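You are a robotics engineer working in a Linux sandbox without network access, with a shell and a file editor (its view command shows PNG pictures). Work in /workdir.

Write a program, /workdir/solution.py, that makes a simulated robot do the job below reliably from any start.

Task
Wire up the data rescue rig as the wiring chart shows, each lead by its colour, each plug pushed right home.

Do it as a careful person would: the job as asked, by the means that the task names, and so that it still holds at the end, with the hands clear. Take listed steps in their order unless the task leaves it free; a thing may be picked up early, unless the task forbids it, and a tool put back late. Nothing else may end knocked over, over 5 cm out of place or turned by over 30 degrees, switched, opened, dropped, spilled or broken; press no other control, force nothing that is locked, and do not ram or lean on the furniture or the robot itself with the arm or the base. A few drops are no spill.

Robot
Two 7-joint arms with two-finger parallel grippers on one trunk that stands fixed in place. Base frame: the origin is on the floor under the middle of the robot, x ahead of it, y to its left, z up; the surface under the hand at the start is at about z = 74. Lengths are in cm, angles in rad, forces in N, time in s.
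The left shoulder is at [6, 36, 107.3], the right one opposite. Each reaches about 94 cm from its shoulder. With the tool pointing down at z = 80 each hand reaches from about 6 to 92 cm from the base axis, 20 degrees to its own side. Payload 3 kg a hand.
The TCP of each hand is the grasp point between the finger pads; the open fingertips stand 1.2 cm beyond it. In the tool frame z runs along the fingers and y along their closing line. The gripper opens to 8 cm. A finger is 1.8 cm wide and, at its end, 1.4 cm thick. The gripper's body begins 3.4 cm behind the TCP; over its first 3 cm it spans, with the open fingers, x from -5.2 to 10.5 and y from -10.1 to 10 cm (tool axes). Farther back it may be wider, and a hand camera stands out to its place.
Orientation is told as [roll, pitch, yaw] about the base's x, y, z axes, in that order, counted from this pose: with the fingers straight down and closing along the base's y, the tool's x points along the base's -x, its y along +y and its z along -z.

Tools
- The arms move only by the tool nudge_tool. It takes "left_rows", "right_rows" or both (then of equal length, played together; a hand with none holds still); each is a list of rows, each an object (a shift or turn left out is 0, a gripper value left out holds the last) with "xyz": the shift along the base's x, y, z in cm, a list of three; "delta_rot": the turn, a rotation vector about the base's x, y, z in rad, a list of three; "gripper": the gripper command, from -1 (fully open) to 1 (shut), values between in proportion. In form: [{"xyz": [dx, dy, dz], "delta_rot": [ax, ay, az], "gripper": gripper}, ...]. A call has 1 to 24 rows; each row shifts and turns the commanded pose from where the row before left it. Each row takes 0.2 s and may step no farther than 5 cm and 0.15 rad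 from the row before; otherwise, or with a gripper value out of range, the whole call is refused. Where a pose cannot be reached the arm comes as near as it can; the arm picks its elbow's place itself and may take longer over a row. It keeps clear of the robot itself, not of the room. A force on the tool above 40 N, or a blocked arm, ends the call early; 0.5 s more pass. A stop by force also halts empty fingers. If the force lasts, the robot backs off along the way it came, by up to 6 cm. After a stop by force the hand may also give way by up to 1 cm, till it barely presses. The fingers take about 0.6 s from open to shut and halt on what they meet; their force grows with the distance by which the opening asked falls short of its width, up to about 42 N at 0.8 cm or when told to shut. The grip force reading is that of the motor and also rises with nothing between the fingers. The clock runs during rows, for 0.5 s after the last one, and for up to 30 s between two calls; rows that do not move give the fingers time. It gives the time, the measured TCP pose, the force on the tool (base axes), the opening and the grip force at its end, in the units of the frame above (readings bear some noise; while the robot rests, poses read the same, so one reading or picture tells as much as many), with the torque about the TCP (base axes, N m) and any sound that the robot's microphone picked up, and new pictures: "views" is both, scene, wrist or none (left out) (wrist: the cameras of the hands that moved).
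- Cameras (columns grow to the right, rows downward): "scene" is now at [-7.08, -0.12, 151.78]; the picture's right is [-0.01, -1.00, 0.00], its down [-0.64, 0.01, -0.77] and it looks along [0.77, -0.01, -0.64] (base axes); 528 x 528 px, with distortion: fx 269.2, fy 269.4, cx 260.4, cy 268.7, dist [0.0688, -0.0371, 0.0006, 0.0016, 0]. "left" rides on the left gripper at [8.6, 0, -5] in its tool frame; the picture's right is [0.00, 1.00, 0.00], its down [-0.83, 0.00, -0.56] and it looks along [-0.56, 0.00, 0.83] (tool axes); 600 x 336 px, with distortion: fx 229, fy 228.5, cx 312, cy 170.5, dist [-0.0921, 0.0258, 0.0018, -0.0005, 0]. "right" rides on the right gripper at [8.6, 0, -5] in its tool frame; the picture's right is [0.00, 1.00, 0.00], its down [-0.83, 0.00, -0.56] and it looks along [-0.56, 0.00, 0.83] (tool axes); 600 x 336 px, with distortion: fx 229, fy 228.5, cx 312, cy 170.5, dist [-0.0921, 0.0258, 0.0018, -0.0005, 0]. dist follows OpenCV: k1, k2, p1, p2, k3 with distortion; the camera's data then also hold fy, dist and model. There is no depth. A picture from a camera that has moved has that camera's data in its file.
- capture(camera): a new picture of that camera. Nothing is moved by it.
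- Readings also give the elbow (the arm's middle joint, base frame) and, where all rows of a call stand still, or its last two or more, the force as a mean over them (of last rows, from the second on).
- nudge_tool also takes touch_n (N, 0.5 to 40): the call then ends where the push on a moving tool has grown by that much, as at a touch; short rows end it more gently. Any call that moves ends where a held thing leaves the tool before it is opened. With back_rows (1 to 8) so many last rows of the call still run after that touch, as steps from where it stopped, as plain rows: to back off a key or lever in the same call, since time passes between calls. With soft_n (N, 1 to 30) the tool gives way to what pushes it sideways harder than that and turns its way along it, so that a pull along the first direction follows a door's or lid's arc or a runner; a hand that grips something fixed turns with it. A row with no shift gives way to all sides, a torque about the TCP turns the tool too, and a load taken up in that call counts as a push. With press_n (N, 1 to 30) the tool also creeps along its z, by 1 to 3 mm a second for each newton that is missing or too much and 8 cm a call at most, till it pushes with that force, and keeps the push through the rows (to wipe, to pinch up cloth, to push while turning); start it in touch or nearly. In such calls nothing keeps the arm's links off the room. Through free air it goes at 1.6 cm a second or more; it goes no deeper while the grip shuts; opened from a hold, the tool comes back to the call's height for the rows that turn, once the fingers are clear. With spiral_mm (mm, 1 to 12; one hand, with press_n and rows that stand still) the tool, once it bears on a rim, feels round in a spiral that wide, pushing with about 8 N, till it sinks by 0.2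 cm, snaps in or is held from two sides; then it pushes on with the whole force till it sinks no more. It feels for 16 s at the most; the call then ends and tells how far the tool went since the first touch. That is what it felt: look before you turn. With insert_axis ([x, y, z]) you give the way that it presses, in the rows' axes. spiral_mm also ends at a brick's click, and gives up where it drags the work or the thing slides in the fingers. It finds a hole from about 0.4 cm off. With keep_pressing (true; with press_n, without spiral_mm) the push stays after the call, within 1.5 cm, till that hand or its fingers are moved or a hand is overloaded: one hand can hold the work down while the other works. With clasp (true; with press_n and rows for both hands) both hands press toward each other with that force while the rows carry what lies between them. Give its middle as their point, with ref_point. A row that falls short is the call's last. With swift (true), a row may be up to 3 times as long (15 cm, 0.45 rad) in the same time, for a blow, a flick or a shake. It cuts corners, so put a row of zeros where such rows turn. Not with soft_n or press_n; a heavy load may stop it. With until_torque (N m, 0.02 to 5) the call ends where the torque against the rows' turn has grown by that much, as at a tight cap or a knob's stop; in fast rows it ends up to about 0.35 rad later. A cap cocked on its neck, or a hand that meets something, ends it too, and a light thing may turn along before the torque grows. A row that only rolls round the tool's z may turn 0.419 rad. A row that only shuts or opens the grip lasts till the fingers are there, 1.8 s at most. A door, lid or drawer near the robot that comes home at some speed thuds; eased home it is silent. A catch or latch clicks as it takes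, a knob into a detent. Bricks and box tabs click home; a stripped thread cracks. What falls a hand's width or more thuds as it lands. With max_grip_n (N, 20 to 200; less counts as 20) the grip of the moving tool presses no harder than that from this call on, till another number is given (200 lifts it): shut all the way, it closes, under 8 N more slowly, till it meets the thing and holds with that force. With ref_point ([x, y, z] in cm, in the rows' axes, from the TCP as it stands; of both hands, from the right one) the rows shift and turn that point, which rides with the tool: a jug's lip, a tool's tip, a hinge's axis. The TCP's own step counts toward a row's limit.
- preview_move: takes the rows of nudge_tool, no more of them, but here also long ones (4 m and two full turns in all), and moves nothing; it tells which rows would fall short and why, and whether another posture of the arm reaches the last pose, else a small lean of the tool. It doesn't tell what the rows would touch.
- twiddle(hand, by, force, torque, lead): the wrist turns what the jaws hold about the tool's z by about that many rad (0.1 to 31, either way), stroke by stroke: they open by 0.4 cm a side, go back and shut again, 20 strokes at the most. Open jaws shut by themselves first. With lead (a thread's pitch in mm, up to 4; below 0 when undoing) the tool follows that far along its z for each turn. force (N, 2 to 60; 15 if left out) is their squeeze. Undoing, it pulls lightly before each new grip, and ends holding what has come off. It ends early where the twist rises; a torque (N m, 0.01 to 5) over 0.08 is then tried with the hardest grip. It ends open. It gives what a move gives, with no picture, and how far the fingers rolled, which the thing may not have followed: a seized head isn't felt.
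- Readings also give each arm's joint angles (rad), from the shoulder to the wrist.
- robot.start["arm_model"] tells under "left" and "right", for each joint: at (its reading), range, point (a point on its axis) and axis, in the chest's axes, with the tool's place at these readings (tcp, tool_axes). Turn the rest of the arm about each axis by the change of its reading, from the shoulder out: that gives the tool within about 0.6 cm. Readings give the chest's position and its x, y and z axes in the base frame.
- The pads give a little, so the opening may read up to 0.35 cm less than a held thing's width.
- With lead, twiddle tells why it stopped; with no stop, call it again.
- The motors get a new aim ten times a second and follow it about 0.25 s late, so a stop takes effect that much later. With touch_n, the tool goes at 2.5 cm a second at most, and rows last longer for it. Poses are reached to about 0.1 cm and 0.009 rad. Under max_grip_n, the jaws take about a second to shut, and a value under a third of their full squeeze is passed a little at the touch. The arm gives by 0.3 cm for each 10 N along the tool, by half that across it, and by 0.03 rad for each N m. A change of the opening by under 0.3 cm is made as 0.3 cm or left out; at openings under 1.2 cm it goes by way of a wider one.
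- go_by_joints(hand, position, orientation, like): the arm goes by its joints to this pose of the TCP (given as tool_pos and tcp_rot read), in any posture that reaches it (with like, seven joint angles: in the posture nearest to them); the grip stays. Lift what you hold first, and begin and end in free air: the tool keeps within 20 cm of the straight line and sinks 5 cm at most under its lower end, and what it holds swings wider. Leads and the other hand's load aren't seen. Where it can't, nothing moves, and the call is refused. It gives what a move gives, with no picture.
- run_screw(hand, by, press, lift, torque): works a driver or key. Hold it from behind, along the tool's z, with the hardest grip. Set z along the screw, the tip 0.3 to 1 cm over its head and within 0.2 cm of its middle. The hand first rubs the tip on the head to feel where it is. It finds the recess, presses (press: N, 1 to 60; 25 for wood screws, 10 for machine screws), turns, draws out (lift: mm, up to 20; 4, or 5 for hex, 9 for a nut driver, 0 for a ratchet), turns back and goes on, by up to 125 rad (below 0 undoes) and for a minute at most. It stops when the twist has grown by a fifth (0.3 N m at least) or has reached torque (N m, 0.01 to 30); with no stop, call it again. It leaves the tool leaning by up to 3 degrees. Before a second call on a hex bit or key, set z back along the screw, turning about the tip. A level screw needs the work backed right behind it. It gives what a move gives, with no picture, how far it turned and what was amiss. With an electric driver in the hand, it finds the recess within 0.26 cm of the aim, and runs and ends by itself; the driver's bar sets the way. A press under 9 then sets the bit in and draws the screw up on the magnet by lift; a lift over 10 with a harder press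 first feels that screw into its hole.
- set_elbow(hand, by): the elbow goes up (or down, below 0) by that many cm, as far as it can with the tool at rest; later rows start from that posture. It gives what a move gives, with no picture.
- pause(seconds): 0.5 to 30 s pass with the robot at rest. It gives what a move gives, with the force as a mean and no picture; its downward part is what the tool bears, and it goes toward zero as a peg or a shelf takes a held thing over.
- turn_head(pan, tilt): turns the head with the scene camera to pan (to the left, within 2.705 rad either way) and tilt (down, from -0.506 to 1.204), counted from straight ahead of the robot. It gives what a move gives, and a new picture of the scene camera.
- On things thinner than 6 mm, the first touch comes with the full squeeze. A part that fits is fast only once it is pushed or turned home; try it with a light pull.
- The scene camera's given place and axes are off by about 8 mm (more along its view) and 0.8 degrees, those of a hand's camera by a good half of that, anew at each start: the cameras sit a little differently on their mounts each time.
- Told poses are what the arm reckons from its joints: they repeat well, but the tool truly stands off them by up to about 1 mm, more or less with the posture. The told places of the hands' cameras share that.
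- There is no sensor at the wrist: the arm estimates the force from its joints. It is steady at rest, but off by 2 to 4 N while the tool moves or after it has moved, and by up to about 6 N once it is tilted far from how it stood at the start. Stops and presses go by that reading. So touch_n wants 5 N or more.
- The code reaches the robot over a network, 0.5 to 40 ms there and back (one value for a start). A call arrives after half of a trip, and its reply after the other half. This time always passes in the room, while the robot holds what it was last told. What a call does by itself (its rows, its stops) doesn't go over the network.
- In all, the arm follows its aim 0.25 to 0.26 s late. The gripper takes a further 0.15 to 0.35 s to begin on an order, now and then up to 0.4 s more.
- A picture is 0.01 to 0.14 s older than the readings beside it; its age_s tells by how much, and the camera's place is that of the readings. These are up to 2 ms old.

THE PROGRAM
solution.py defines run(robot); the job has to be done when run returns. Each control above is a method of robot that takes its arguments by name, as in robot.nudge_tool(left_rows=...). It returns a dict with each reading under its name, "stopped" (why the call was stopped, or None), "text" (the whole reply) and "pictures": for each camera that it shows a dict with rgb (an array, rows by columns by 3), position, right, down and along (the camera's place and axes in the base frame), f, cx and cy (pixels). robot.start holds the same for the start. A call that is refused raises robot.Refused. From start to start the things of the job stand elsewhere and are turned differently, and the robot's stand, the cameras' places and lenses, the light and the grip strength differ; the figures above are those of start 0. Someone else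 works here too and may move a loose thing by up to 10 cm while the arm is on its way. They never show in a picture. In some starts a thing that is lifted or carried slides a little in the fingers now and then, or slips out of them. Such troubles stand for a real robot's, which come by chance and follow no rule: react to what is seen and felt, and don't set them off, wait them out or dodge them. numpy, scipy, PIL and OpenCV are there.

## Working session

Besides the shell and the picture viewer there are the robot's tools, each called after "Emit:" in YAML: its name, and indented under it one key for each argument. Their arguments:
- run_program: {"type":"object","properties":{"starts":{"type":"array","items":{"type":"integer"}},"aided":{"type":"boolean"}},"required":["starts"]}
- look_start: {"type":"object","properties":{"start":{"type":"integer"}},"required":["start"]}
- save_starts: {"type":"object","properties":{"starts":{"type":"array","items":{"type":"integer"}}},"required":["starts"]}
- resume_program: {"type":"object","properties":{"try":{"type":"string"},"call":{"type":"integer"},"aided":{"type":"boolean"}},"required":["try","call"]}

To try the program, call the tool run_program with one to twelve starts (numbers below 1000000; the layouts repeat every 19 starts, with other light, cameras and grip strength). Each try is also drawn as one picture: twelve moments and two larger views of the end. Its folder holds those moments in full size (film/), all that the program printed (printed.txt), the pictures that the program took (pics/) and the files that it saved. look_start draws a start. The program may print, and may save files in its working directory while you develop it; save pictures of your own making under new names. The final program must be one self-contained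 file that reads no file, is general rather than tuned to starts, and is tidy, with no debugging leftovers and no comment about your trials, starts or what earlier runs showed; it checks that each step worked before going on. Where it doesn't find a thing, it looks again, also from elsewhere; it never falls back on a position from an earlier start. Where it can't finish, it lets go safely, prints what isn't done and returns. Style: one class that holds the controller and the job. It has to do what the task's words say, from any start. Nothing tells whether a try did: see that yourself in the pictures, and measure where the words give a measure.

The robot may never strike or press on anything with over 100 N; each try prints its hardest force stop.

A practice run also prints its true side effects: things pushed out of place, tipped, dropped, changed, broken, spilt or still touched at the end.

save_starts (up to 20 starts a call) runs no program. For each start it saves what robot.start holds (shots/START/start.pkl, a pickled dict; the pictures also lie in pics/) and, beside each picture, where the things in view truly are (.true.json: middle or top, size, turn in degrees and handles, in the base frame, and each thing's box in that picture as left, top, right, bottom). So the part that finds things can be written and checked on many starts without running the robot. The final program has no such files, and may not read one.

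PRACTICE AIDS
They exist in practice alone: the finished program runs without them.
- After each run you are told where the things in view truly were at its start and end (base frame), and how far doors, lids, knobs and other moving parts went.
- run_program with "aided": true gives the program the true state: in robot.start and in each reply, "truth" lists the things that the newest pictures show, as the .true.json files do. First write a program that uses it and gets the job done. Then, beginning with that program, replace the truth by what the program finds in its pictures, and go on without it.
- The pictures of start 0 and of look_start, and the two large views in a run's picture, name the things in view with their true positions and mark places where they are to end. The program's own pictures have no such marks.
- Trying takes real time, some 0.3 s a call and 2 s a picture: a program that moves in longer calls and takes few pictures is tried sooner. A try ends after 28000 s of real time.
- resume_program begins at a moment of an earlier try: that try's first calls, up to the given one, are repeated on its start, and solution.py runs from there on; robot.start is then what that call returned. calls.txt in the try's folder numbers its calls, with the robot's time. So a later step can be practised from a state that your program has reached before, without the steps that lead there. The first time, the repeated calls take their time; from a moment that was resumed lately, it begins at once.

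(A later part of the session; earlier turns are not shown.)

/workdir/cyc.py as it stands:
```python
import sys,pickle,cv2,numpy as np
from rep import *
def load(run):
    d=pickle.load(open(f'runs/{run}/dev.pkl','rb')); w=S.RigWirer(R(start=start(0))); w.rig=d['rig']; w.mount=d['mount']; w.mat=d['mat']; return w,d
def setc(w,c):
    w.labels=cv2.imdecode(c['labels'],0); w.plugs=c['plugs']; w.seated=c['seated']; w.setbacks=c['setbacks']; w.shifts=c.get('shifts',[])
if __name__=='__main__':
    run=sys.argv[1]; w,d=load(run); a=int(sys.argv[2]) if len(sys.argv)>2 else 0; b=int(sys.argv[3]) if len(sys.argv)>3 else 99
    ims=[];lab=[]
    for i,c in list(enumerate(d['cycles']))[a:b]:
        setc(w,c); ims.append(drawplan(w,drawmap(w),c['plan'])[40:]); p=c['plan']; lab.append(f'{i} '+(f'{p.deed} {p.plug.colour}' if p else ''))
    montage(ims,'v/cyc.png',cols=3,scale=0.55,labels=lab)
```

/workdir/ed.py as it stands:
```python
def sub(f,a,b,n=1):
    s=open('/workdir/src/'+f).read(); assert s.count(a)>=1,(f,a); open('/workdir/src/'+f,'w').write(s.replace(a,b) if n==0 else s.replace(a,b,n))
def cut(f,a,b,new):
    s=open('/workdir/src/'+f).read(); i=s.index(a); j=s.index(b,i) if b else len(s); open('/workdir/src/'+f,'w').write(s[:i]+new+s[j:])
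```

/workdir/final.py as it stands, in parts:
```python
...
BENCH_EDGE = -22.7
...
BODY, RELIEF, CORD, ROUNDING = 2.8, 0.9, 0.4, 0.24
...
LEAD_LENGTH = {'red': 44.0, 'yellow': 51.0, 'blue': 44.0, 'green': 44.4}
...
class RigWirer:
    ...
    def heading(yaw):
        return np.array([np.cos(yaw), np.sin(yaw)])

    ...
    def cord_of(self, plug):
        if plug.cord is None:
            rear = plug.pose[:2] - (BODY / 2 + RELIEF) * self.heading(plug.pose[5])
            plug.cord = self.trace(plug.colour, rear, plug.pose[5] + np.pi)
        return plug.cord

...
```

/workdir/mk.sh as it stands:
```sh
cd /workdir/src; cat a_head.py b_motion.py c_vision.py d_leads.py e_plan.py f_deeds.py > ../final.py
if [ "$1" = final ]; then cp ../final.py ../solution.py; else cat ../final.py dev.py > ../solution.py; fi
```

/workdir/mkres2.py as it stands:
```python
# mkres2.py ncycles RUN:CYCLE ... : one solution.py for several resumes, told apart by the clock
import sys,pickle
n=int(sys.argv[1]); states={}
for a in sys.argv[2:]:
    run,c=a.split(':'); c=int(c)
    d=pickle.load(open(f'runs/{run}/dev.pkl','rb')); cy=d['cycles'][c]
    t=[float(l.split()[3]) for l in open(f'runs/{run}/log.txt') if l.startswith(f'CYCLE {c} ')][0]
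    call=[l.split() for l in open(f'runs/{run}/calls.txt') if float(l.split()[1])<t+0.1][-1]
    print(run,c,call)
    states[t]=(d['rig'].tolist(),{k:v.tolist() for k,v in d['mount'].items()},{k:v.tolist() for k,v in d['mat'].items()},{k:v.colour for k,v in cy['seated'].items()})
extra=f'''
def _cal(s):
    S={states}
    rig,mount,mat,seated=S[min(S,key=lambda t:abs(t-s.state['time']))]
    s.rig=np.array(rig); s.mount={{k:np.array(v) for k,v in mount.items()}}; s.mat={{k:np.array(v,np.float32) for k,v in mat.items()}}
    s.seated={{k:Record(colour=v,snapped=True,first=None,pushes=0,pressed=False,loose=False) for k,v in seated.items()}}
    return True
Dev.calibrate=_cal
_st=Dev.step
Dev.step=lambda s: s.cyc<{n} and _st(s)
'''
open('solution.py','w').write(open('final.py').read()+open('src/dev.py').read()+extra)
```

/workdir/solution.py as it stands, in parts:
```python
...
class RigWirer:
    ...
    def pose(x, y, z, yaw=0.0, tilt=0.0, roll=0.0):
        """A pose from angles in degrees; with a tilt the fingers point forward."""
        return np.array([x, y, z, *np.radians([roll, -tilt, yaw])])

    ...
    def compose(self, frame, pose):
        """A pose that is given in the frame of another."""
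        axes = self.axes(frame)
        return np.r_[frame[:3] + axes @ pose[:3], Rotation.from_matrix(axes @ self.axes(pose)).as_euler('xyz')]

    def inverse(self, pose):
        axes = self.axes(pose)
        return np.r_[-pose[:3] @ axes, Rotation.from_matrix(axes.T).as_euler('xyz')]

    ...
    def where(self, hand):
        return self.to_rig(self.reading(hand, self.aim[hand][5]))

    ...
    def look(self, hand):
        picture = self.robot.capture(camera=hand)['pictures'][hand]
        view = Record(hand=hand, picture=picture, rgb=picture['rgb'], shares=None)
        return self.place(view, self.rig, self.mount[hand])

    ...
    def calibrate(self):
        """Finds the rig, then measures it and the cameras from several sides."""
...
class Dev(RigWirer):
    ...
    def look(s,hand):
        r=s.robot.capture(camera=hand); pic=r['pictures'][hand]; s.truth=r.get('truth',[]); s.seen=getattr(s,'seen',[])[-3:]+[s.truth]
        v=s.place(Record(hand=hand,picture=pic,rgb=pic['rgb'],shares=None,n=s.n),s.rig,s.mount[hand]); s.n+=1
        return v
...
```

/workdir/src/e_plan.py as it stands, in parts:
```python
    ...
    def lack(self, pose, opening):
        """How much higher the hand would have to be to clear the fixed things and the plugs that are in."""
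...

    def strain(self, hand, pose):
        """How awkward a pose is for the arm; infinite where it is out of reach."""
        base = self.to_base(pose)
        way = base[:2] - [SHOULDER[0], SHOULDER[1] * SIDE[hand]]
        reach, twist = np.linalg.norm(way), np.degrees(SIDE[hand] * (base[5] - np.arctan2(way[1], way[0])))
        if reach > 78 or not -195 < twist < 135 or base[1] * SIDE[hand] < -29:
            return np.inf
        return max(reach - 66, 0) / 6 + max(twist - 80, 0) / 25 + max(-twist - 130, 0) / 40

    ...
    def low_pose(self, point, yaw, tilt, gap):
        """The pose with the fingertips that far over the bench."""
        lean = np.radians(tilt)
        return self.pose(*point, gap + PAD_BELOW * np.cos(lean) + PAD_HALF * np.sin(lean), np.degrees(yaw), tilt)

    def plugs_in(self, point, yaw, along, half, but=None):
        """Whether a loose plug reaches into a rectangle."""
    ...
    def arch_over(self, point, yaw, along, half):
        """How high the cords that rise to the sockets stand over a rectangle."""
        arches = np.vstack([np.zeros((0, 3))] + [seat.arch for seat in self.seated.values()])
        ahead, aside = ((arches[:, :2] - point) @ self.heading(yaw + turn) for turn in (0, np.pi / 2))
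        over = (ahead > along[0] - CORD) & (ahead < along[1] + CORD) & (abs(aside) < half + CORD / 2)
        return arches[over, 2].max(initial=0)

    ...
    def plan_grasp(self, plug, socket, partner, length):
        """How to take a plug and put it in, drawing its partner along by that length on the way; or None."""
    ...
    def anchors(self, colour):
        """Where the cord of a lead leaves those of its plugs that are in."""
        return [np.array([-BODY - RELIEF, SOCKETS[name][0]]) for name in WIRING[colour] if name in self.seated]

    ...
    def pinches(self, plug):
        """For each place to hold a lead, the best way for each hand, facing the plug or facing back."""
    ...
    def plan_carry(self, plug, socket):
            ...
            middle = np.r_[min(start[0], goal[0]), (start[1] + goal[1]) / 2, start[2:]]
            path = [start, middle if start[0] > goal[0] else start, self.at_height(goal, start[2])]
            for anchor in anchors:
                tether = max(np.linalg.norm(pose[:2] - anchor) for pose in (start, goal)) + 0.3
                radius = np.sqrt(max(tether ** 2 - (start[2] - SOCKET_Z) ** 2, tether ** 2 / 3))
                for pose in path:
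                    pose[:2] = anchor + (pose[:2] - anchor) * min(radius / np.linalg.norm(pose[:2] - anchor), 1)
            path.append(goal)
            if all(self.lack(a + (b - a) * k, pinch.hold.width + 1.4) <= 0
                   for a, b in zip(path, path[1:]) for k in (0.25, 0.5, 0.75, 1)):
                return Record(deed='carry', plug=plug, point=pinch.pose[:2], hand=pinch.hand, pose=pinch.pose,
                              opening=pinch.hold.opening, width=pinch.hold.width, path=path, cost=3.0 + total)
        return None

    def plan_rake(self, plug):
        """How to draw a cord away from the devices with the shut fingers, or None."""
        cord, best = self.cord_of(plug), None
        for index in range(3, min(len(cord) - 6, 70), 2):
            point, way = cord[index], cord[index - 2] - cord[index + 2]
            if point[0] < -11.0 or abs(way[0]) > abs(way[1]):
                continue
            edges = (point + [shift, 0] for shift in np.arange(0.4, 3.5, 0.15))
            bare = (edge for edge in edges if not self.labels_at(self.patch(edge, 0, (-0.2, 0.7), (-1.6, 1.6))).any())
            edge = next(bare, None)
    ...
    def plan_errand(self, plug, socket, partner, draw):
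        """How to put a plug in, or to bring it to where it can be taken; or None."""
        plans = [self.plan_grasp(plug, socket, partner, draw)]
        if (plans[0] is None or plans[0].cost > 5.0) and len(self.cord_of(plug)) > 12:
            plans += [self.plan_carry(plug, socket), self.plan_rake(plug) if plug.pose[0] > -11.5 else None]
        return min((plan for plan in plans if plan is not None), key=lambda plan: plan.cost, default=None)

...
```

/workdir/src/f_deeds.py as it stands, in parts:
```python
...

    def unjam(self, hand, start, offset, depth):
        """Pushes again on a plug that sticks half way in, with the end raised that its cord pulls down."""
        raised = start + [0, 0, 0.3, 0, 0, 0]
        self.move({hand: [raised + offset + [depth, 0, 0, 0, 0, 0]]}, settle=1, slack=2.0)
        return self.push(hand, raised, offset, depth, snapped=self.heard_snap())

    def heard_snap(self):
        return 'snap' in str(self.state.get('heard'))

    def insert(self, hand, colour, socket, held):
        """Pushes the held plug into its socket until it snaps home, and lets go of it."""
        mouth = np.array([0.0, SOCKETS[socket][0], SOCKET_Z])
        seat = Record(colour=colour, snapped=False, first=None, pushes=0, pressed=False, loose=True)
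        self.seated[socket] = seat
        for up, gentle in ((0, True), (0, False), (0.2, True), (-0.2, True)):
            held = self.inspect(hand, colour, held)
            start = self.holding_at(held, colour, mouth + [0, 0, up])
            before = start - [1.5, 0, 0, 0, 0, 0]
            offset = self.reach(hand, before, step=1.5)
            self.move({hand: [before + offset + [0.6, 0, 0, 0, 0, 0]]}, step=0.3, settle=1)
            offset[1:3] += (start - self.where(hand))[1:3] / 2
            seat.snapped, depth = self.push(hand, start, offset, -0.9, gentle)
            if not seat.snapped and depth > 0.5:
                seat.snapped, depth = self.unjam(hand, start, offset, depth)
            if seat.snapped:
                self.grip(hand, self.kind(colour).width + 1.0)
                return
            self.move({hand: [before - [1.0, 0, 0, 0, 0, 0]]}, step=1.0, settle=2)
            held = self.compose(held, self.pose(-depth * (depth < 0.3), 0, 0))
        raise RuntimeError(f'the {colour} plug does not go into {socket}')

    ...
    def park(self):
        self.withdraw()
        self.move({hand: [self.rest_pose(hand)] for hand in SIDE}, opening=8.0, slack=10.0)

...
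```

```bash
cd /workdir && grep -E "fit pic|true|push|grip|right \[ -[123]\." runs/065_start107/log.txt | cut -c1-110 | uniq
```

```text
   start push [ -3.24 -26.22   3.57   0.11 -13.07   0.06]
     69.9 right [ -3.95 -26.18   3.59  -0.11 -12.89  -0.17] lag [ 0.19 -0.25  0.12] F [-3.  1.  0.] 1.43 [ 0.5
     70.8 right [ -3.65 -26.21   3.6   -0.11 -12.89  -0.17] lag [ 0.14 -0.22  0.11] F [-2.  1.  0.] 1.43 [ 0.5
     71.7 right [ -3.48 -26.2    3.59  -0.11 -12.89  -0.17] lag [ 0.22 -0.23  0.12] F [-2.  0.  1.] 1.43 [ 0.5
     72.6 right [ -3.21 -26.26   3.58  -0.11 -12.89  -0.17] lag [ 0.2  -0.17  0.13] F [-2.  1. -0.] 1.43 [ 0.5
     73.5 right [ -2.95 -26.18   3.53  -0.11 -12.78  -0.06] lag [ 0.19 -0.25  0.18] F [-2.  1. -3.] 1.43 [ 0.5
     74.5 right [ -2.84 -26.2    3.53  -0.11 -12.72   0.05] lag [ 0.33 -0.23  0.18] F [-5.  3. -3.] 1.43 [ 0.5
     75.4 right [ -2.72 -26.21   3.56  -0.11 -12.61   0.05] lag [ 0.46 -0.22  0.15] F [-10.   1.  -1.] 1.43 [ 
     76.3 right [ -2.64 -26.17   3.57  -0.11 -12.72   0.05] lag [ 0.63 -0.26  0.14] F [-14.  -0.   1.] 1.43 [ 
     77.2 right [ -2.5  -26.18   3.59   0.   -12.49   0.05] lag [ 0.74 -0.25  0.12] F [-18.  -0.   3.] 1.43 [ 
     78.2 right [ -2.46 -26.2    3.6    0.   -12.38   0.11] lag [ 0.95 -0.23  0.11] F [-24.   0.   5.] 1.43 [ 
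     79.1 right [ -2.46 -26.19   3.56  -0.11 -12.2    0.17] lag [ 1.2  -0.24  0.15] F [-30.  -1.   7.] 1.43 [ 
     80.0 right [ -2.35 -26.18   3.59  -0.11 -12.15   0.17] lag [ 1.31 -0.25  0.12] F [-35.  -2.   8.] 1.43 [ 
     80.9 right [ -2.31 -26.18   3.59  -0.11 -12.15   0.17] lag [ 1.34 -0.25  0.12] F [-36.  -2.   8.] 1.43 [ 
     81.8 right [ -2.3  -26.17   3.58   0.   -12.43   0.05] lag [ 0.55 -0.26  0.13] F [-13.   1.   2.] 1.43 [ 
   push (False, np.float64(0.9289974598319728))
     82.8 right [ -2.31 -26.17   3.59  -0.11 -12.2    0.05] lag [ 0.13 -0.26  0.42] F [ 1.  2. -7.] 1.43 [ 0.5
   start push [ -3.24 -26.22   3.87   0.11 -13.07   0.06]
     83.7 right [ -2.31 -26.18   3.6   -0.11 -12.2    0.05] lag [ 0.38 -0.25  0.41] F [-4.  4. -7.] 1.43 [ 0.5
     84.6 right [ -2.31 -26.17   3.6   -0.11 -12.09   0.05] lag [ 0.63 -0.26  0.41] F [-14.   2.  -4.] 1.43 [ 
     85.5 right [ -2.31 -26.17   3.6   -0.11 -11.97  -0.06] lag [ 0.88 -0.26  0.41] F [-20.   1.  -3.] 1.43 [ 
     86.4 right [ -2.3  -26.17   3.62  -0.17 -11.8    0.05] lag [ 1.12 -0.26  0.39] F [-29.   0.  -0.] 1.43 [ 
     87.4 right [ -2.29 -26.19   3.61  -0.23 -11.69   0.05] lag [ 1.25 -0.24  0.4 ] F [-32.  -0.   1.] 1.43 [ 
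     88.3 right [ -2.29 -26.19   3.6   -0.11 -12.03   0.05] lag [ 0.48 -0.24  0.41] F [-7.  4. -7.] 1.43 [ 0.5
   push (False, np.float64(0.9489870178194928))
   start push [ -3.24 -26.22   3.57   0.11 -13.07   0.06]
     93.2 right [ -3.84 -26.2    3.61  -0.11 -12.89  -0.17] lag [ 0.14 -0.22  0.07] F [-1.  2.  0.] 1.43 [ 0.5
     94.1 right [ -3.64 -26.18   3.59  -0.11 -12.89  -0.17] lag [ 0.19 -0.24  0.09] F [-1.  2.  0.] 1.43 [ 0.5
     95.0 right [ -3.34 -26.25   3.6   -0.11 -12.89  -0.17] lag [ 0.14 -0.17  0.08] F [-2.  2.  0.] 1.43 [ 0.5
     96.0 right [ -3.15 -26.23   3.57  -0.11 -12.89  -0.17] lag [ 0.2  -0.19  0.11] F [-2.  1. -0.] 1.43 [ 0.5
     96.9 right [ -2.88 -26.18   3.62  -0.11 -13.01  -0.06] lag [ 0.18 -0.24  0.06] F [-4.  2.  1.] 1.43 [ 0.5
     97.8 right [ -2.79 -26.22   3.63  -0.11 -12.89  -0.06] lag [ 0.34 -0.2   0.05] F [-7.  2.  1.] 1.43 [ 0.5
     98.7 right [ -2.59 -26.21   3.62   0.   -12.89   0.05] lag [ 0.39 -0.21  0.06] F [-9.  2.  4.] 1.43 [ 0.5
     99.6 right [ -2.48 -26.2    3.65  -0.11 -12.89  -0.06] lag [ 0.53 -0.22  0.03] F [-13.   2.   5.] 1.43 [ 
     100.6 right [ -2.45 -26.2    3.66  -0.11 -12.72   0.05] lag [ 0.75 -0.22  0.02] F [-20.   0.   7.] 1.43 [
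     101.5 right [ -2.39 -26.18   3.66  -0.11 -12.49   0.11] lag [ 0.94 -0.24  0.02] F [-24.   1.   9.] 1.43 [
     102.4 right [ -2.28 -26.18   3.68  -0.23 -12.43   0.11] lag [ 1.08 -0.24 -0.  ] F [-29.   0.  10.] 1.43 [
     103.3 right [ -2.24 -26.19   3.7   -0.23 -12.2    0.05] lag [ 1.24 -0.23 -0.02] F [-33.  -0.  11.] 1.43 [
     104.2 right [ -2.21 -26.19   3.7   -0.23 -12.2    0.05] lag [ 1.28 -0.23 -0.02] F [-34.  -0.  11.] 1.43 [
     105.2 right [ -2.21 -26.19   3.69  -0.11 -12.49   0.05] lag [ 0.51 -0.23 -0.01] F [-11.   3.   5.] 1.43 [
   push (False, np.float64(1.0289869742960764))
     106.1 right [ -2.21 -26.19   3.7   -0.11 -12.38  -0.06] lag [ 0.19 -0.23  0.28] F [-1.  3. -4.] 1.43 [ 0.
   start push [ -3.24 -26.22   3.87   0.11 -13.07   0.06]
     107.0 right [ -2.21 -26.19   3.7   -0.11 -12.32   0.05] lag [ 0.44 -0.23  0.28] F [-10.   3.  -2.] 1.43 [
     107.9 right [ -2.21 -26.18   3.7   -0.11 -12.2   -0.06] lag [ 0.69 -0.24  0.28] F [-16.   2.  -1.] 1.43 [
     108.8 right [ -2.12 -26.2    3.72  -0.11 -11.86   0.05] lag [ 0.85 -0.22  0.26] F [-23.   2.   1.] 1.43 [
     109.8 right [ -2.07 -26.2    3.73  -0.11 -11.8    0.05] lag [ 1.05 -0.22  0.25] F [-27.   1.   2.] 1.43 [
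     110.7 right [ -1.99 -26.18   3.72  -0.11 -11.63  -0.06] lag [ 1.22 -0.24  0.26] F [-31.   0.   3.] 1.43 [
     111.6 right [ -1.8  -26.16   3.73  -0.29 -11.69  -0.06] lag [ 1.15 -0.26  0.25] F [-30.   1.   2.] 1.43 [
     112.5 right [ -1.81 -26.16   3.71  -0.17 -12.09  -0.06] lag [ 0.52 -0.26  0.27] F [-14.   3.  -2.] 1.43 [
   push (True, np.float64(1.439018044633446))
     grip right 2.53 0.1  
     116.0 right [ -1.44 -26.24  15.91   0.11 -12.89  -0.06] lag [ 0.15 -0.18  0.09] F [-1.  3. -2.] 2.53 [ 0.
```

```bash
cd /workdir && cat > e1.py <<'EOF'
from ed import *
sub('f_deeds.py', """            if not seat.snapped and depth > 0.5:
                seat.snapped, depth = self.unjam(hand, start, offset, depth)
""", "")
cut('f_deeds.py', "    def unjam(", "    def heard_snap(", "")
sub('f_deeds.py', """            held = self.compose(held, self.pose(-depth * (depth < 0.3), 0, 0))
""", """            held = self.compose(held, self.pose(-depth * (depth < 0.3), 0, 0, tilt=5.0 * (depth > 0.5)))
""")
sub('f_deeds.py', '''        """Pushes the held plug into its socket until it snaps home, and lets go of it."""
''', '''        """Pushes the held plug into its socket until it snaps home, and lets go of it. One that meets
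        the face tells how far it sticks out; one that jams half way has been tipped up by its cord."""
''')
EOF
python3 e1.py && bash mk.sh && python3 mkres2.py 1 051_start107:0 055_start1013:4 >/dev/null && cat >> solution.py <<'EOF'

def _work(s):
    s.calibrate()
    s.aim['right'][:3]+=[0.18,-0.17,0.12]
    held=s.compose(s.inverse(s.where('right')),s.pose(-6.8,-25.75,3.42,0.19,-8.0,-0.4))
    s.inspect=lambda h,c,held: (s.look(h),held)[1]
    s.insert('right','green','store LAN',held)
    s.park()
Dev.work=_work
EOF
```

```text
(no output)
```

Emit:
resume_program:
  try: "060_start107"
  call: 40

```text
start 107: the program ran to its end; ended at 106 s after 38 calls; force stops 0; side effects: none; picture: runs/066_start107/film.png
truly, at the start (base frame, cm): red lead middle [53.7, 27.1, 74.4]; red plug middle [56.3, 48.9, 74.6], turned -2.0 degrees; red plug middle [47.2, 6.4, 74.6], turned 156.0 degrees; yellow lead middle [54.4, 19.9, 74.3]; yellow plug middle [48.9, 44.8, 74.6], turned 13.0 degrees; yellow plug middle [59.7, -5.0, 74.6], turned -176.0 degrees; blue lead middle [57.0, 10.4, 74.4]; blue plug middle [56.9, 32.0, 74.5], turned 12.0 degrees; blue plug middle [54.4, -11.3, 74.5], turned 176.0 degrees; green lead middle [55.3, 4.6, 74.4]; green plug middle [59.6, 25.8, 74.6], turned -3.0 degrees; green plug middle [50.4, -16.4, 74.6], turned -177.0 degrees; wiring chart middle [85.1, -0.7, 87.3], turned -88.0 degrees; screen cleaner middle [53.3, 59.7, 79.6], turned -90.0 degrees; cleaning pen middle [59.9, 59.7, 80.3], turned -90.0 degrees; lithium cell middle [56.5, -44.7, 75.3], turned -90.0 degrees
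truly, at the end (base frame, cm): red lead middle [53.7, 27.1, 74.4]; red plug middle [56.3, 48.9, 74.6], turned -2.0 degrees; red plug middle [47.2, 6.4, 74.6], turned 156.0 degrees; yellow lead middle [54.2, 19.9, 74.3]; yellow plug middle [48.9, 44.9, 74.6], turned 13.0 degrees; yellow plug middle [59.7, -5.0, 74.6], turned -170.0 degrees; blue lead middle [56.1, 10.5, 74.3]; blue plug middle [56.9, 32.4, 74.5], turned 6.0 degrees; blue plug middle [54.4, -11.4, 74.5], turned 176.0 degrees; green lead middle [50.4, -6.8, 74.9]; green plug middle [59.1, 7.8, 74.7], turned -50.0 degrees; green plug middle [62.4, -16.1, 77.2], turned -90.0 degrees; soft brush middle [50.0, 66.3, 79.9], turned -90.0 degrees; screen cleaner middle [53.3, 59.7, 79.6], turned -90.0 degrees; swab tube middle [56.6, 66.3, 79.7], turned -90.0 degrees; cleaning pen middle [59.9, 59.7, 80.3], turned -90.0 degrees
x.
```

```bash
cd /workdir && grep -E "fit pic|true|push|grip|right \[ -[12]\." runs/066_start107/log.txt | cut -c1-110 | uniq
```

```text
   start push [ -3.25 -26.22   3.59   0.1  -14.07   0.05]
     73.5 right [ -2.94 -26.21   3.62   0.29 -13.98  -0.17] lag [ 0.17 -0.19  0.11] F [-2.  1. -2.] 1.43 [ 0.5
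     74.5 right [ -2.86 -26.17   3.52   0.29 -13.81  -0.17] lag [ 0.34 -0.23  0.21] F [-5.  1. -2.] 1.43 [ 0.5
     75.4 right [ -2.73 -26.19   3.54   0.29 -13.81  -0.06] lag [ 0.46 -0.21  0.19] F [-10.   0.  -1.] 1.43 [ 
     76.3 right [ -2.57 -26.16   3.57   0.29 -13.69  -0.06] lag [ 0.55 -0.24  0.16] F [-12.  -0.   0.] 1.43 [ 
     77.2 right [ -2.48 -26.16   3.56   0.4  -13.69  -0.17] lag [ 0.71 -0.24  0.17] F [-17.  -2.   3.] 1.43 [ 
     78.1 right [ -2.47 -26.17   3.56   0.29 -13.46  -0.17] lag [ 0.95 -0.23  0.17] F [-24.  -4.   6.] 1.43 [ 
     79.1 right [ -2.44 -26.18   3.57   0.29 -13.41   0.05] lag [ 1.17 -0.22  0.16] F [-29.  -3.   7.] 1.43 [ 
     80.0 right [ -2.37 -26.16   3.57   0.11 -13.29   0.05] lag [ 1.32 -0.24  0.16] F [-33.  -3.   8.] 1.43 [ 
     80.9 right [ -2.34 -26.16   3.57   0.   -13.24  -0.06] lag [ 1.38 -0.24  0.16] F [-35.  -3.   9.] 1.43 [ 
     81.8 right [ -2.33 -26.16   3.56   0.11 -13.41  -0.06] lag [ 0.59 -0.24  0.17] F [-14.  -1.   1.] 1.43 [ 
   push (False, np.float64(0.9095068227331677))
   start push [ -3.22 -26.22   3.63   0.11  -9.07   0.05]
     90.6 right [ -2.88 -26.2    3.76   0.11  -9.    -0.17] lag [ 0.17 -0.23  0.03] F [-3.  2.  2.] 1.43 [ 0.4
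     91.5 right [ -2.74 -26.18   3.77   0.11  -9.    -0.17] lag [ 0.28 -0.25  0.02] F [-5.  2.  2.] 1.43 [ 0.4
     92.5 right [ -2.52 -26.18   3.76   0.11  -9.    -0.06] lag [ 0.31 -0.25  0.03] F [-4.  3.  3.] 1.43 [ 0.4
     93.4 right [ -2.36 -26.18   3.78   0.11  -8.94  -0.06] lag [ 0.4  -0.25  0.01] F [-8.  2.  4.] 1.43 [ 0.4
     94.3 right [ -2.28 -26.17   3.79   0.    -8.82  -0.06] lag [ 0.57 -0.26  0.  ] F [-12.   1.   5.] 1.43 [ 
     95.2 right [ -2.17 -26.17   3.79   0.    -8.71  -0.06] lag [ 0.71 -0.26  0.  ] F [-17.   0.   6.] 1.43 [ 
     96.1 right [ -1.77 -26.19   3.78   0.    -8.71  -0.17] lag [ 0.56 -0.24  0.01] F [-14.  -0.   5.] 1.43 [ 
     97.1 right [ -1.76 -26.18   3.78   0.    -8.59  -0.17] lag [ 0.8  -0.25  0.01] F [-19.  -1.   7.] 1.43 [ 
     98.0 right [ -1.75 -26.18   3.79  -0.06  -8.31  -0.06] lag [ 1.04 -0.25  0.  ] F [-28.  -1.  10.] 1.43 [ 
     98.9 right [ -1.76 -26.19   3.78   0.    -8.71  -0.06] lag [ 0.46 -0.24  0.01] F [-11.   1.   4.] 1.43 [ 
   push (True, np.float64(1.463780646390848))
     grip right 2.53 0.1  
     102.0 right [ -1.52 -26.25  15.88   0.11  -9.11  -0.06] lag [ 0.22 -0.18  0.12] F [ 0.  2. -0.] 2.53 [ 0.
```

```bash
cd /workdir && cp -r src src_066 && python3 cyc.py 052_start1011 12 18 && grep -E "^CYCLE|PLAN|TROUBLE|  plugs" runs/052_start1011/log.txt | cut -c1-230 | sed -n 38,62p; grep -l "no longer where" runs/0[1-6]*/log.txt | wc -l
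```

```text
  plugs [('b', -2.4, 7.6, 44.4, 0.0, 0.15)]
  PLAN carry blue [-2.35  7.64  0.5   0.    0.   44.37] cost 6.1 {'hand': 'left', 'pose': array([-5.78,  4.28,  1.31,  0.  , -4.  , 19.37]), 'opening': np.float64(2.0530694955377387), 'width': 0.4, 'path': array([-18.22,   4.79,  
CYCLE 13 t 593.9 pic 76 cpu 0.4 seats r-0.11 y0.08 b-0.06 r0.07 g-0.01 g-0.07
  plugs [('b', -14.0, 7.0, 17.7, 0.0, 0.11)]
  PLAN carry yellow [-23.99  22.32   0.6    0.     0.    75.34] cost 6.2 {'hand': 'left', 'pose': array([ -21.95,   19.23,    1.31,    0.  ,   -4.  , -157.75]), 'opening': 1.5, 'width': 0.4, 'path': array([-16.6 ,  20.12,   1.61, 
CYCLE 14 t 623.6 pic 81 cpu 0.4 seats r-0.14 y0.10 b-0.10 r0.04 g-0.01 g-0.10
  plugs [('b', -14.0, 7.0, 17.4, 0.0, 0.1)]
  PLAN carry yellow [ -23.25   18.08    0.6     0.      0.   -130.63] cost 5.8 {'hand': 'left', 'pose': array([ -20.64,   20.32,    1.31,    0.  ,   -4.  , -157.  ]), 'opening': 1.5, 'width': 0.4, 'path': array([-16.69,  20.87,   
  TROUBLE the left hand did not get down to its place
CYCLE 15 t 647.7 pic 85 cpu 0.4 seats r-0.14 y0.08 b-0.04 r0.05 g0.00 g-0.07
  plugs [('b', -14.0, 7.0, 17.9, 0.0, 0.1)]
  PLAN carry yellow [ -23.48   18.19    0.6     0.      0.   -137.88] cost 7.3 {'hand': 'left', 'pose': array([ -18.67,   20.69,    1.31,    0.  ,   -4.  , -149.75]), 'opening': np.float64(2.0530694955377387), 'width': 0.4, 'path'
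CYCLE 16 t 676.4 pic 89 cpu 0.4 seats r-0.11 y0.08 b-0.07 r0.06 g-0.04 g-0.06
  plugs [('b', -14.0, 7.0, 17.4, 0.0, 0.1)]
  PLAN carry yellow [ -23.26   18.16    0.6     0.      0.   -134.02] cost 8.2 {'hand': 'left', 'pose': array([ -17.71,   21.16,    1.31,    0.  ,   -4.  , -141.  ]), 'opening': np.float64(2.0530694955377387), 'width': 0.4, 'path'
  TROUBLE the yellow lead is not in the fingers
CYCLE 17 t 703.5 pic 93 cpu 0.5 seats r-0.08 y0.07 b-0.06 r0.04 g-0.05 g-0.09
  plugs [('b', -14.0, 7.0, 17.9, 0.0, 0.11)]
  PLAN carry yellow [ -23.25   17.99    0.6     0.      0.   -130.51] cost 11.3 {'hand': 'left', 'pose': array([ -20.63,   20.27,    1.31,    0.  ,   -4.  , -158.74]), 'opening': 1.5, 'width': 0.4, 'path': array([-16.69,  20.78,  
  TROUBLE the left hand did not get down to its place
CYCLE 18 t 727.4 pic 97 cpu 0.5 seats r-0.11 y0.07 b-0.03 r0.05 g-0.03 g-0.06
  plugs [('b', -14.0, 7.0, 18.0, 0.0, 0.1)]
  PLAN carry yellow [ -23.33   17.93    0.6     0.      0.   -136.83] cost 12.9 {'hand': 'left', 'pose': array([ -17.76,   20.8 ,    1.31,    0.  ,   -4.  , -148.5 ]), 'opening': np.float64(2.0530694955377387), 'width': 0.4, 'path
CYCLE 19 t 757.0 pic 101 cpu 0.4 seats r-0.13 y0.09 b-0.05 r0.05 g0.01 g-0.07
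  plugs [('b', -14.0, 7.0, 17.9, 0.0, 0.11)]
2
```

View /workdir/v/cyc.png

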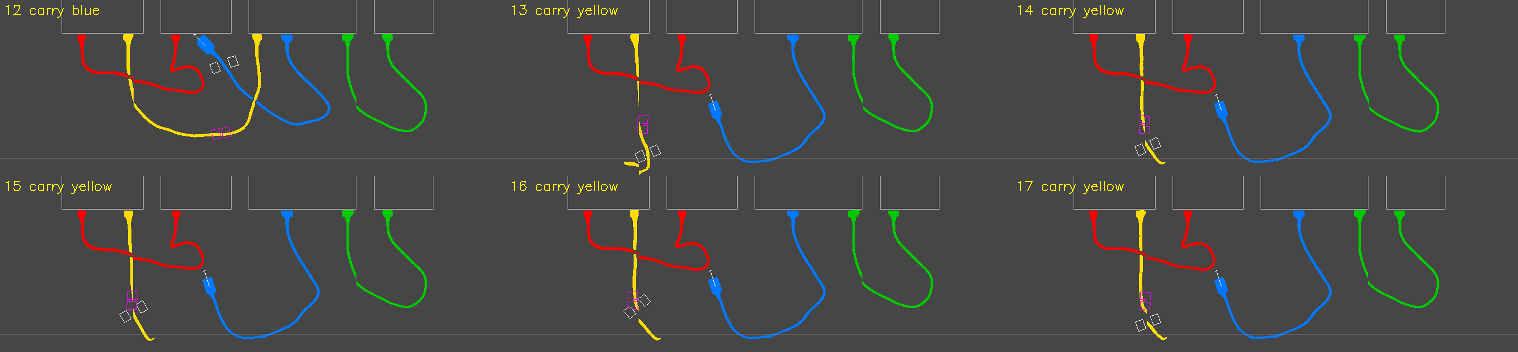

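```bash
cd /workdir && cat > e1.py <<'EOF'
from ed import *
sub('e_plan.py', "    def plan_rake(self, plug):\n", '''    def plan_haul(self, plug, anchor):
        """How to draw up a lead that hangs from its socket far over the bench's edge, or None. It is
        taken at the edge, swung high round to one side, and laid down there."""
        plans = []
        for pinch in self.pinches(plug):
            way = pinch.pose[:2] - anchor
            tether, bearing = np.linalg.norm(way), np.arctan2(-way[1], -way[0])
            for side in (-1, 1):
                path = []
                for angle, rise, slack in ((0, 0.1, 0), (20, 0.4, 0), (55, 0.65, 0.05), (90, 0.7, 0.1), (62, 0, 0.05)):
                    turn = side * np.radians(angle) - bearing * (angle > 0)
                    point = anchor - tether * (np.sqrt(1 - rise ** 2) - slack) * self.heading(bearing + turn)
                    path.append(self.low_pose(point, pinch.pose[5] + turn, 4, 0.4 + rise * tether))
                goal = path[-1]
                cost = pinch.cost + self.strain(pinch.hand, goal) + self.arch_over(goal[:2], goal[5], (-1.2, 1.2), 2.6)
                cost += 3.0 * self.plugs_in(goal[:2], goal[5], (-1.2, 1.2), 2.6) + 0.02 * abs(goal[1])
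                if abs(goal[1]) < 42 and np.isfinite(cost) and self.is_clear(path, CORD + 1.4):
                    plans.append(Record(deed='carry', plug=plug, point=pinch.pose[:2], hand=pinch.hand, pose=pinch.pose,
                                        opening=pinch.hold.opening + 1.2, width=CORD, path=path, cost=cost))
        return min(plans, key=lambda plan: plan.cost, default=None)

    def plan_rake(self, plug):
''')
sub('e_plan.py', """            if all(self.lack(a + (b - a) * k, pinch.hold.width + 1.4) <= 0
                   for a, b in zip(path, path[1:]) for k in (0.25, 0.5, 0.75, 1)):
""", """            if self.is_clear(path, pinch.hold.width + 1.4):
""")
sub('e_plan.py', "    def strain(self, hand, pose):\n", """    def is_clear(self, path, opening):
        return all(self.lack(a + (b - a) * k, opening) <= 0 for a, b in zip(path, path[1:]) for k in (0.25, 0.5, 0.75, 1))

    def strain(self, hand, pose):
""")
sub('e_plan.py', """        plans = [self.plan_grasp(plug, socket, partner, draw)]
""", """        unseen = LEAD_LENGTH[plug.colour] - len(self.cord_of(plug)) / 2 - 2 * (BODY + RELIEF)
        if plug.pose[0] < BENCH_EDGE + 0.8 and unseen > 14.0 and self.anchors(plug.colour):
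            return self.plan_haul(plug, *self.anchors(plug.colour))
        plans = [self.plan_grasp(plug, socket, partner, draw)]
""")
EOF
python3 e1.py && bash mk.sh && python3 mkres2.py 5 052_start1011:13 052_start1011:14
```

```text
052_start1011 13 ['351', '593.9', 's', 'capture']
052_start1011 14 ['364', '623.6', 's', 'capture']
```

Emit:
resume_program:
  try: "052_start1011"
  call: 364

```text
start 1011: the program ran to its end; ended at 774 s after 100 calls; force stops 0; side effects: none; picture: runs/067_start1011/film.png
truly, at the start (base frame, cm): red lead middle [49.8, 4.1, 74.4]; red plug middle [55.5, 25.3, 74.6], turned -15.0 degrees; red plug middle [43.4, -16.8, 74.6], turned 163.0 degrees; yellow lead middle [50.3, 7.0, 74.3]; yellow plug middle [49.4, 32.5, 74.6], turned 2.0 degrees; yellow plug middle [51.4, -18.5, 74.6], turned -178.0 degrees; blue lead middle [60.8, -10.3, 74.2]; blue plug middle [60.6, 11.7, 74.5], turned 1.0 degrees; blue plug middle [61.1, -32.3, 74.5], turned -179.0 degrees; green lead middle [54.1, -7.0, 74.3]; green plug middle [55.2, 15.2, 74.6], turned -3.0 degrees; green plug middle [53.1, -29.2, 74.6], turned 177.0 degrees; cleaning pen middle [59.9, 54.7, 80.3], turned -90.0 degrees; wiring chart middle [88.1, 12.6, 87.3], turned -88.0 degrees; screen cleaner middle [53.3, 54.7, 79.6], turned -90.0 degrees
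truly, at the end (base frame, cm): red lead middle [55.7, 22.5, 76.3]; red plug middle [62.2, 35.3, 77.2], turned 92.0 degrees; red plug middle [62.2, 17.7, 77.2], turned -90.0 degrees; yellow lead middle [43.7, 22.3, 68.9]; yellow plug middle [62.2, 27.7, 77.2], turned -90.0 degrees; yellow plug middle [38.6, 19.8, 47.8], turned 137.0 degrees; blue lead middle [51.5, 2.4, 75.6]; blue plug middle [62.2, 11.3, 77.2], turned -90.0 degrees; blue plug middle [62.2, -2.6, 77.2], turned -90.0 degrees; green lead middle [51.9, -20.1, 75.8]; green plug middle [62.4, -12.2, 77.2], turned -90.0 degrees; green plug middle [62.4, -21.1, 77.2], turned -90.0 degrees; soft brush middle [50.0, 61.3, 79.9], turned -90.0 degrees; screen cleaner middle [53.3, 54.7, 79.6], turned -90.0 degrees; swab tube middle [56.6, 61.3, 79.7], turned -90.0 degrees; cleaning pen middle [59.9, 54.7, 80.3], turned -90.0 degrees
Setback: the yellow lead is not in the fingers
Setback: the yellow lead is not in the fingers
Not done: yellow into cloner 19 V
 0:c-y A0.32 1:g-b. 2:c-y! 4:c-y!
```

```bash
cd /workdir && python3 cyc.py 067_start1011 && grep -E "^CYCLE|PLAN|TROUBLE|  plugs|grip" runs/067_start1011/log.txt | cut -c1-270
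```

```text
CYCLE 0 t 626.5 pic 0 cpu 0.3 seats r-0.07 y0.06 b-0.05 r0.00 g0.02 g-0.05
  plugs [('b', -14.0, 7.0, 17.8, 0.0, 0.1)]
  PLAN carry yellow [ -23.27   18.13    0.6     0.      0.   -127.8 ] cost 2.1 {'hand': 'left', 'pose': array([-17.73,  20.77,   1.31,   0.  ,  -4.  ,   9.25]), 'opening': 2.7, 'width': 0.4, 'path': array([-10.02,  34.58,   1.66,   0.  ,  -4.  , -60.57])}
     grip left 0.26 40.4  
     grip left 1.85 0.1  
     grip left 1.1 39.8  
     grip left 2.21 0.2  
CYCLE 1 t 687.4 pic 8 cpu 0.0 seats r-0.08 y-0.01 b-0.06 r0.04 g-0.02 g-0.07
  plugs [('b', -14.0, 7.0, 17.7, 0.0, 0.1)]
  PLAN grasp blue [-14.01   7.     0.5    0.     0.    17.66] cost 0.0 {'socket': 'dock DATA', 'hand': 'left', 'gap': 0.15, 'draw': None, 'covered': np.False_}
     grip left 1.62 40.2  
     grip left 2.7 0.1  
CYCLE 2 t 731.6 pic 15 cpu 0.2 seats r-0.07 y0.01 b-0.09 r0.04 g-0.02 g-0.09 b-0.11
  plugs []
  PLAN carry yellow [ -23.24   15.9     0.6     0.      0.   -133.84] cost 2.5 {'hand': 'left', 'pose': array([-19.77,  18.76,   1.31,   0.  ,  -4.  ,  38.  ]), 'opening': 2.7, 'width': 0.4, 'path': array([-11.08,  36.58,   1.66,   0.  ,  -4.  , -37.77])}
     grip left 0.0 27.8  
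     grip left 2.7 0.1  
  TROUBLE the yellow lead is not in the fingers
CYCLE 3 t 752.8 pic 19 cpu 0.0 seats r-0.05 y0.01 b-0.06 r0.05 g-0.01 g-0.06 b-0.07
  plugs []
CYCLE 4 t 757.1 pic 23 cpu 0.4 seats r-0.17 y-0.03 b-0.08 r0.04 g0.01 g-0.09 b-0.18
  plugs []
  PLAN carry yellow [ -23.41   15.51    0.6     0.      0.   -151.33] cost 4.0 {'hand': 'left', 'pose': array([-17.05,  19.41,   1.31,   0.  ,  -4.  ,  18.75]), 'opening': 2.7, 'width': 0.4, 'path': array([ -9.83,  34.23,   1.66,   0.  ,  -4.  , -57.12])}
     grip left 0.0 27.8  
     grip left 2.7 0.0  
  TROUBLE the yellow lead is not in the fingers
```

View /workdir/v/cyc.png

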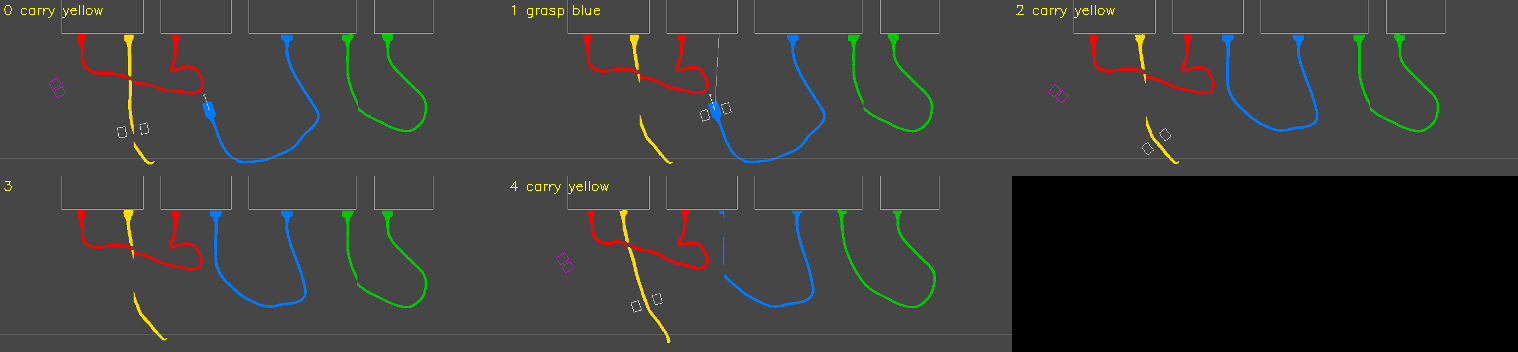

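```bash
cd /workdir && sed -n 4,22p runs/067_start1011/log.txt | cut -c1-130; ls runs/067_start1011/film | head -20; python3 - <<'EOF'
import cv2,glob,numpy as np
F=sorted(glob.glob('/workdir/runs/067_start1011/pics/*.png')); print(len(F),F[:3])
ims=[cv2.imread(f) for f in F if 'left' in f][-14:][:4]
cv2.imwrite('/workdir/v/a.png',np.vstack([np.hstack(ims[:2]),np.hstack(ims[2:4])]))
EOF
```

```text
     630.7 right [-26.56 -62.12  30.07   0.23  -0.4    0.08] lag [ 0.06  0.09 -0.07] F [ 1. -1.  0.] 7.99 [-0.  -0.6 -0.5  2.6 -0.
     632.6 left [-17.7   20.83  10.03  -0.29  -3.95   9.08] lag [-0.03 -0.06 -0.03] F [ 1. -3.  3.] 2.7 [ 0.7  0.1 -0.4  2.7  0.1 
     633.9 left [-17.78  20.77   3.88  -0.17  -3.95   9.08] lag [0.05 0.   0.03] F [ 2. -1.  4.] 2.7 [ 0.5  0.3 -0.2  2.7  0.3  0.
     636.5 left [-17.69  20.75   1.36  -0.17  -3.95   9.08] lag [ 0.01  0.03 -0.02] F [3. 0. 1.] 2.7 [ 0.4  0.4 -0.1  2.6  0.4  0.
     grip left 0.26 40.4  
     652.9 left [ -9.98  34.53   1.7   -0.11  -4.01 -60.31] lag [-0.04  0.05 -0.04] F [ 1. -2.  2.] 0.26 [-0.1  0.5  0.   2.4  0.3
     grip left 1.85 0.1  
     656.7 left [-12.16  31.84   3.49  -0.11  -4.01 -60.31] lag [-0.02 -0.01 -0.03] F [ 1. -2.  2.] 1.85 [-0.   0.4  0.   2.5  0.3
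     658.2 left [-12.22  31.78  16.04   0.    -4.01 -60.31] lag [ 0.04  0.05 -0.04] F [ 2. -3. -2.] 1.85 [ 0.   0.  -0.1  2.6  0.1
   again supply 19 V 0.2910484662704196 True
     667.5 right [-26.61 -62.03  30.05  -0.11  -0.17   0.31] lag [ 0.11  0.   -0.05] F [ 1. -2. -0.] 7.99 [-0.  -0.6 -0.6  2.6 -0.
     669.6 left [-2.04 22.62 10.   -0.17 -6.07 -0.03] lag [-0.    0.08  0.  ] F [ 2. -1.  2.] 3.03 [ 0.2  0.4 -0.   2.3 -0.   0.4 
     670.8 left [-1.95 22.53  6.61 -0.17 -6.07 -0.03] lag [-0.09  0.03 -0.02] F [ 2. -2.  2.] 3.03 [ 0.2  0.5 -0.1  2.2  0.   0.3 
     673.3 left [-2.03 22.59  4.01 -0.17 -6.07 -0.03] lag [-0.1   0.   -0.04] F [ 1. -1.  3.] 3.03 [ 0.2  0.5 -0.   2.2  0.   0.3 
     674.0 left [-2.03 22.65  3.99 -0.17 -6.07 -0.03] lag [-0.1   0.08 -0.02] F [ 1. -1.  3.] 3.03 [ 0.2  0.5 -0.   2.2  0.   0.3 
     grip left 1.1 39.8  
   start push [-2.65 22.7   3.99  0.   -6.    0.  ]
     676.1 left [-2.02 22.69  4.   -0.17 -6.02  0.08] lag [ 0.14  0.04 -0.03] F [-4. -0.  4.] 1.1 [ 0.2  0.5 -0.   2.2  0.   0.3  
     677.0 left [-1.87 22.71  4.02 -0.17 -5.9   0.08] lag [ 0.24  0.02 -0.05] F [-8. -0.  4.] 1.1 [ 0.2  0.5 -0.   2.2  0.   0.3  
00_0s.png
01_27s.png
02_75s.png
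03_102s.png
04_131s.png
05_163s.png
06_236s.png
07_296s.png
08_389s.png
09_493s.png
10_685s.png
11_774s.png
28 ['/workdir/runs/067_start1011/pics/409_left.png', '/workdir/runs/067_start1011/pics/411_left.png', '/workdir/runs/067_start1011/pics/412_right.png']
```

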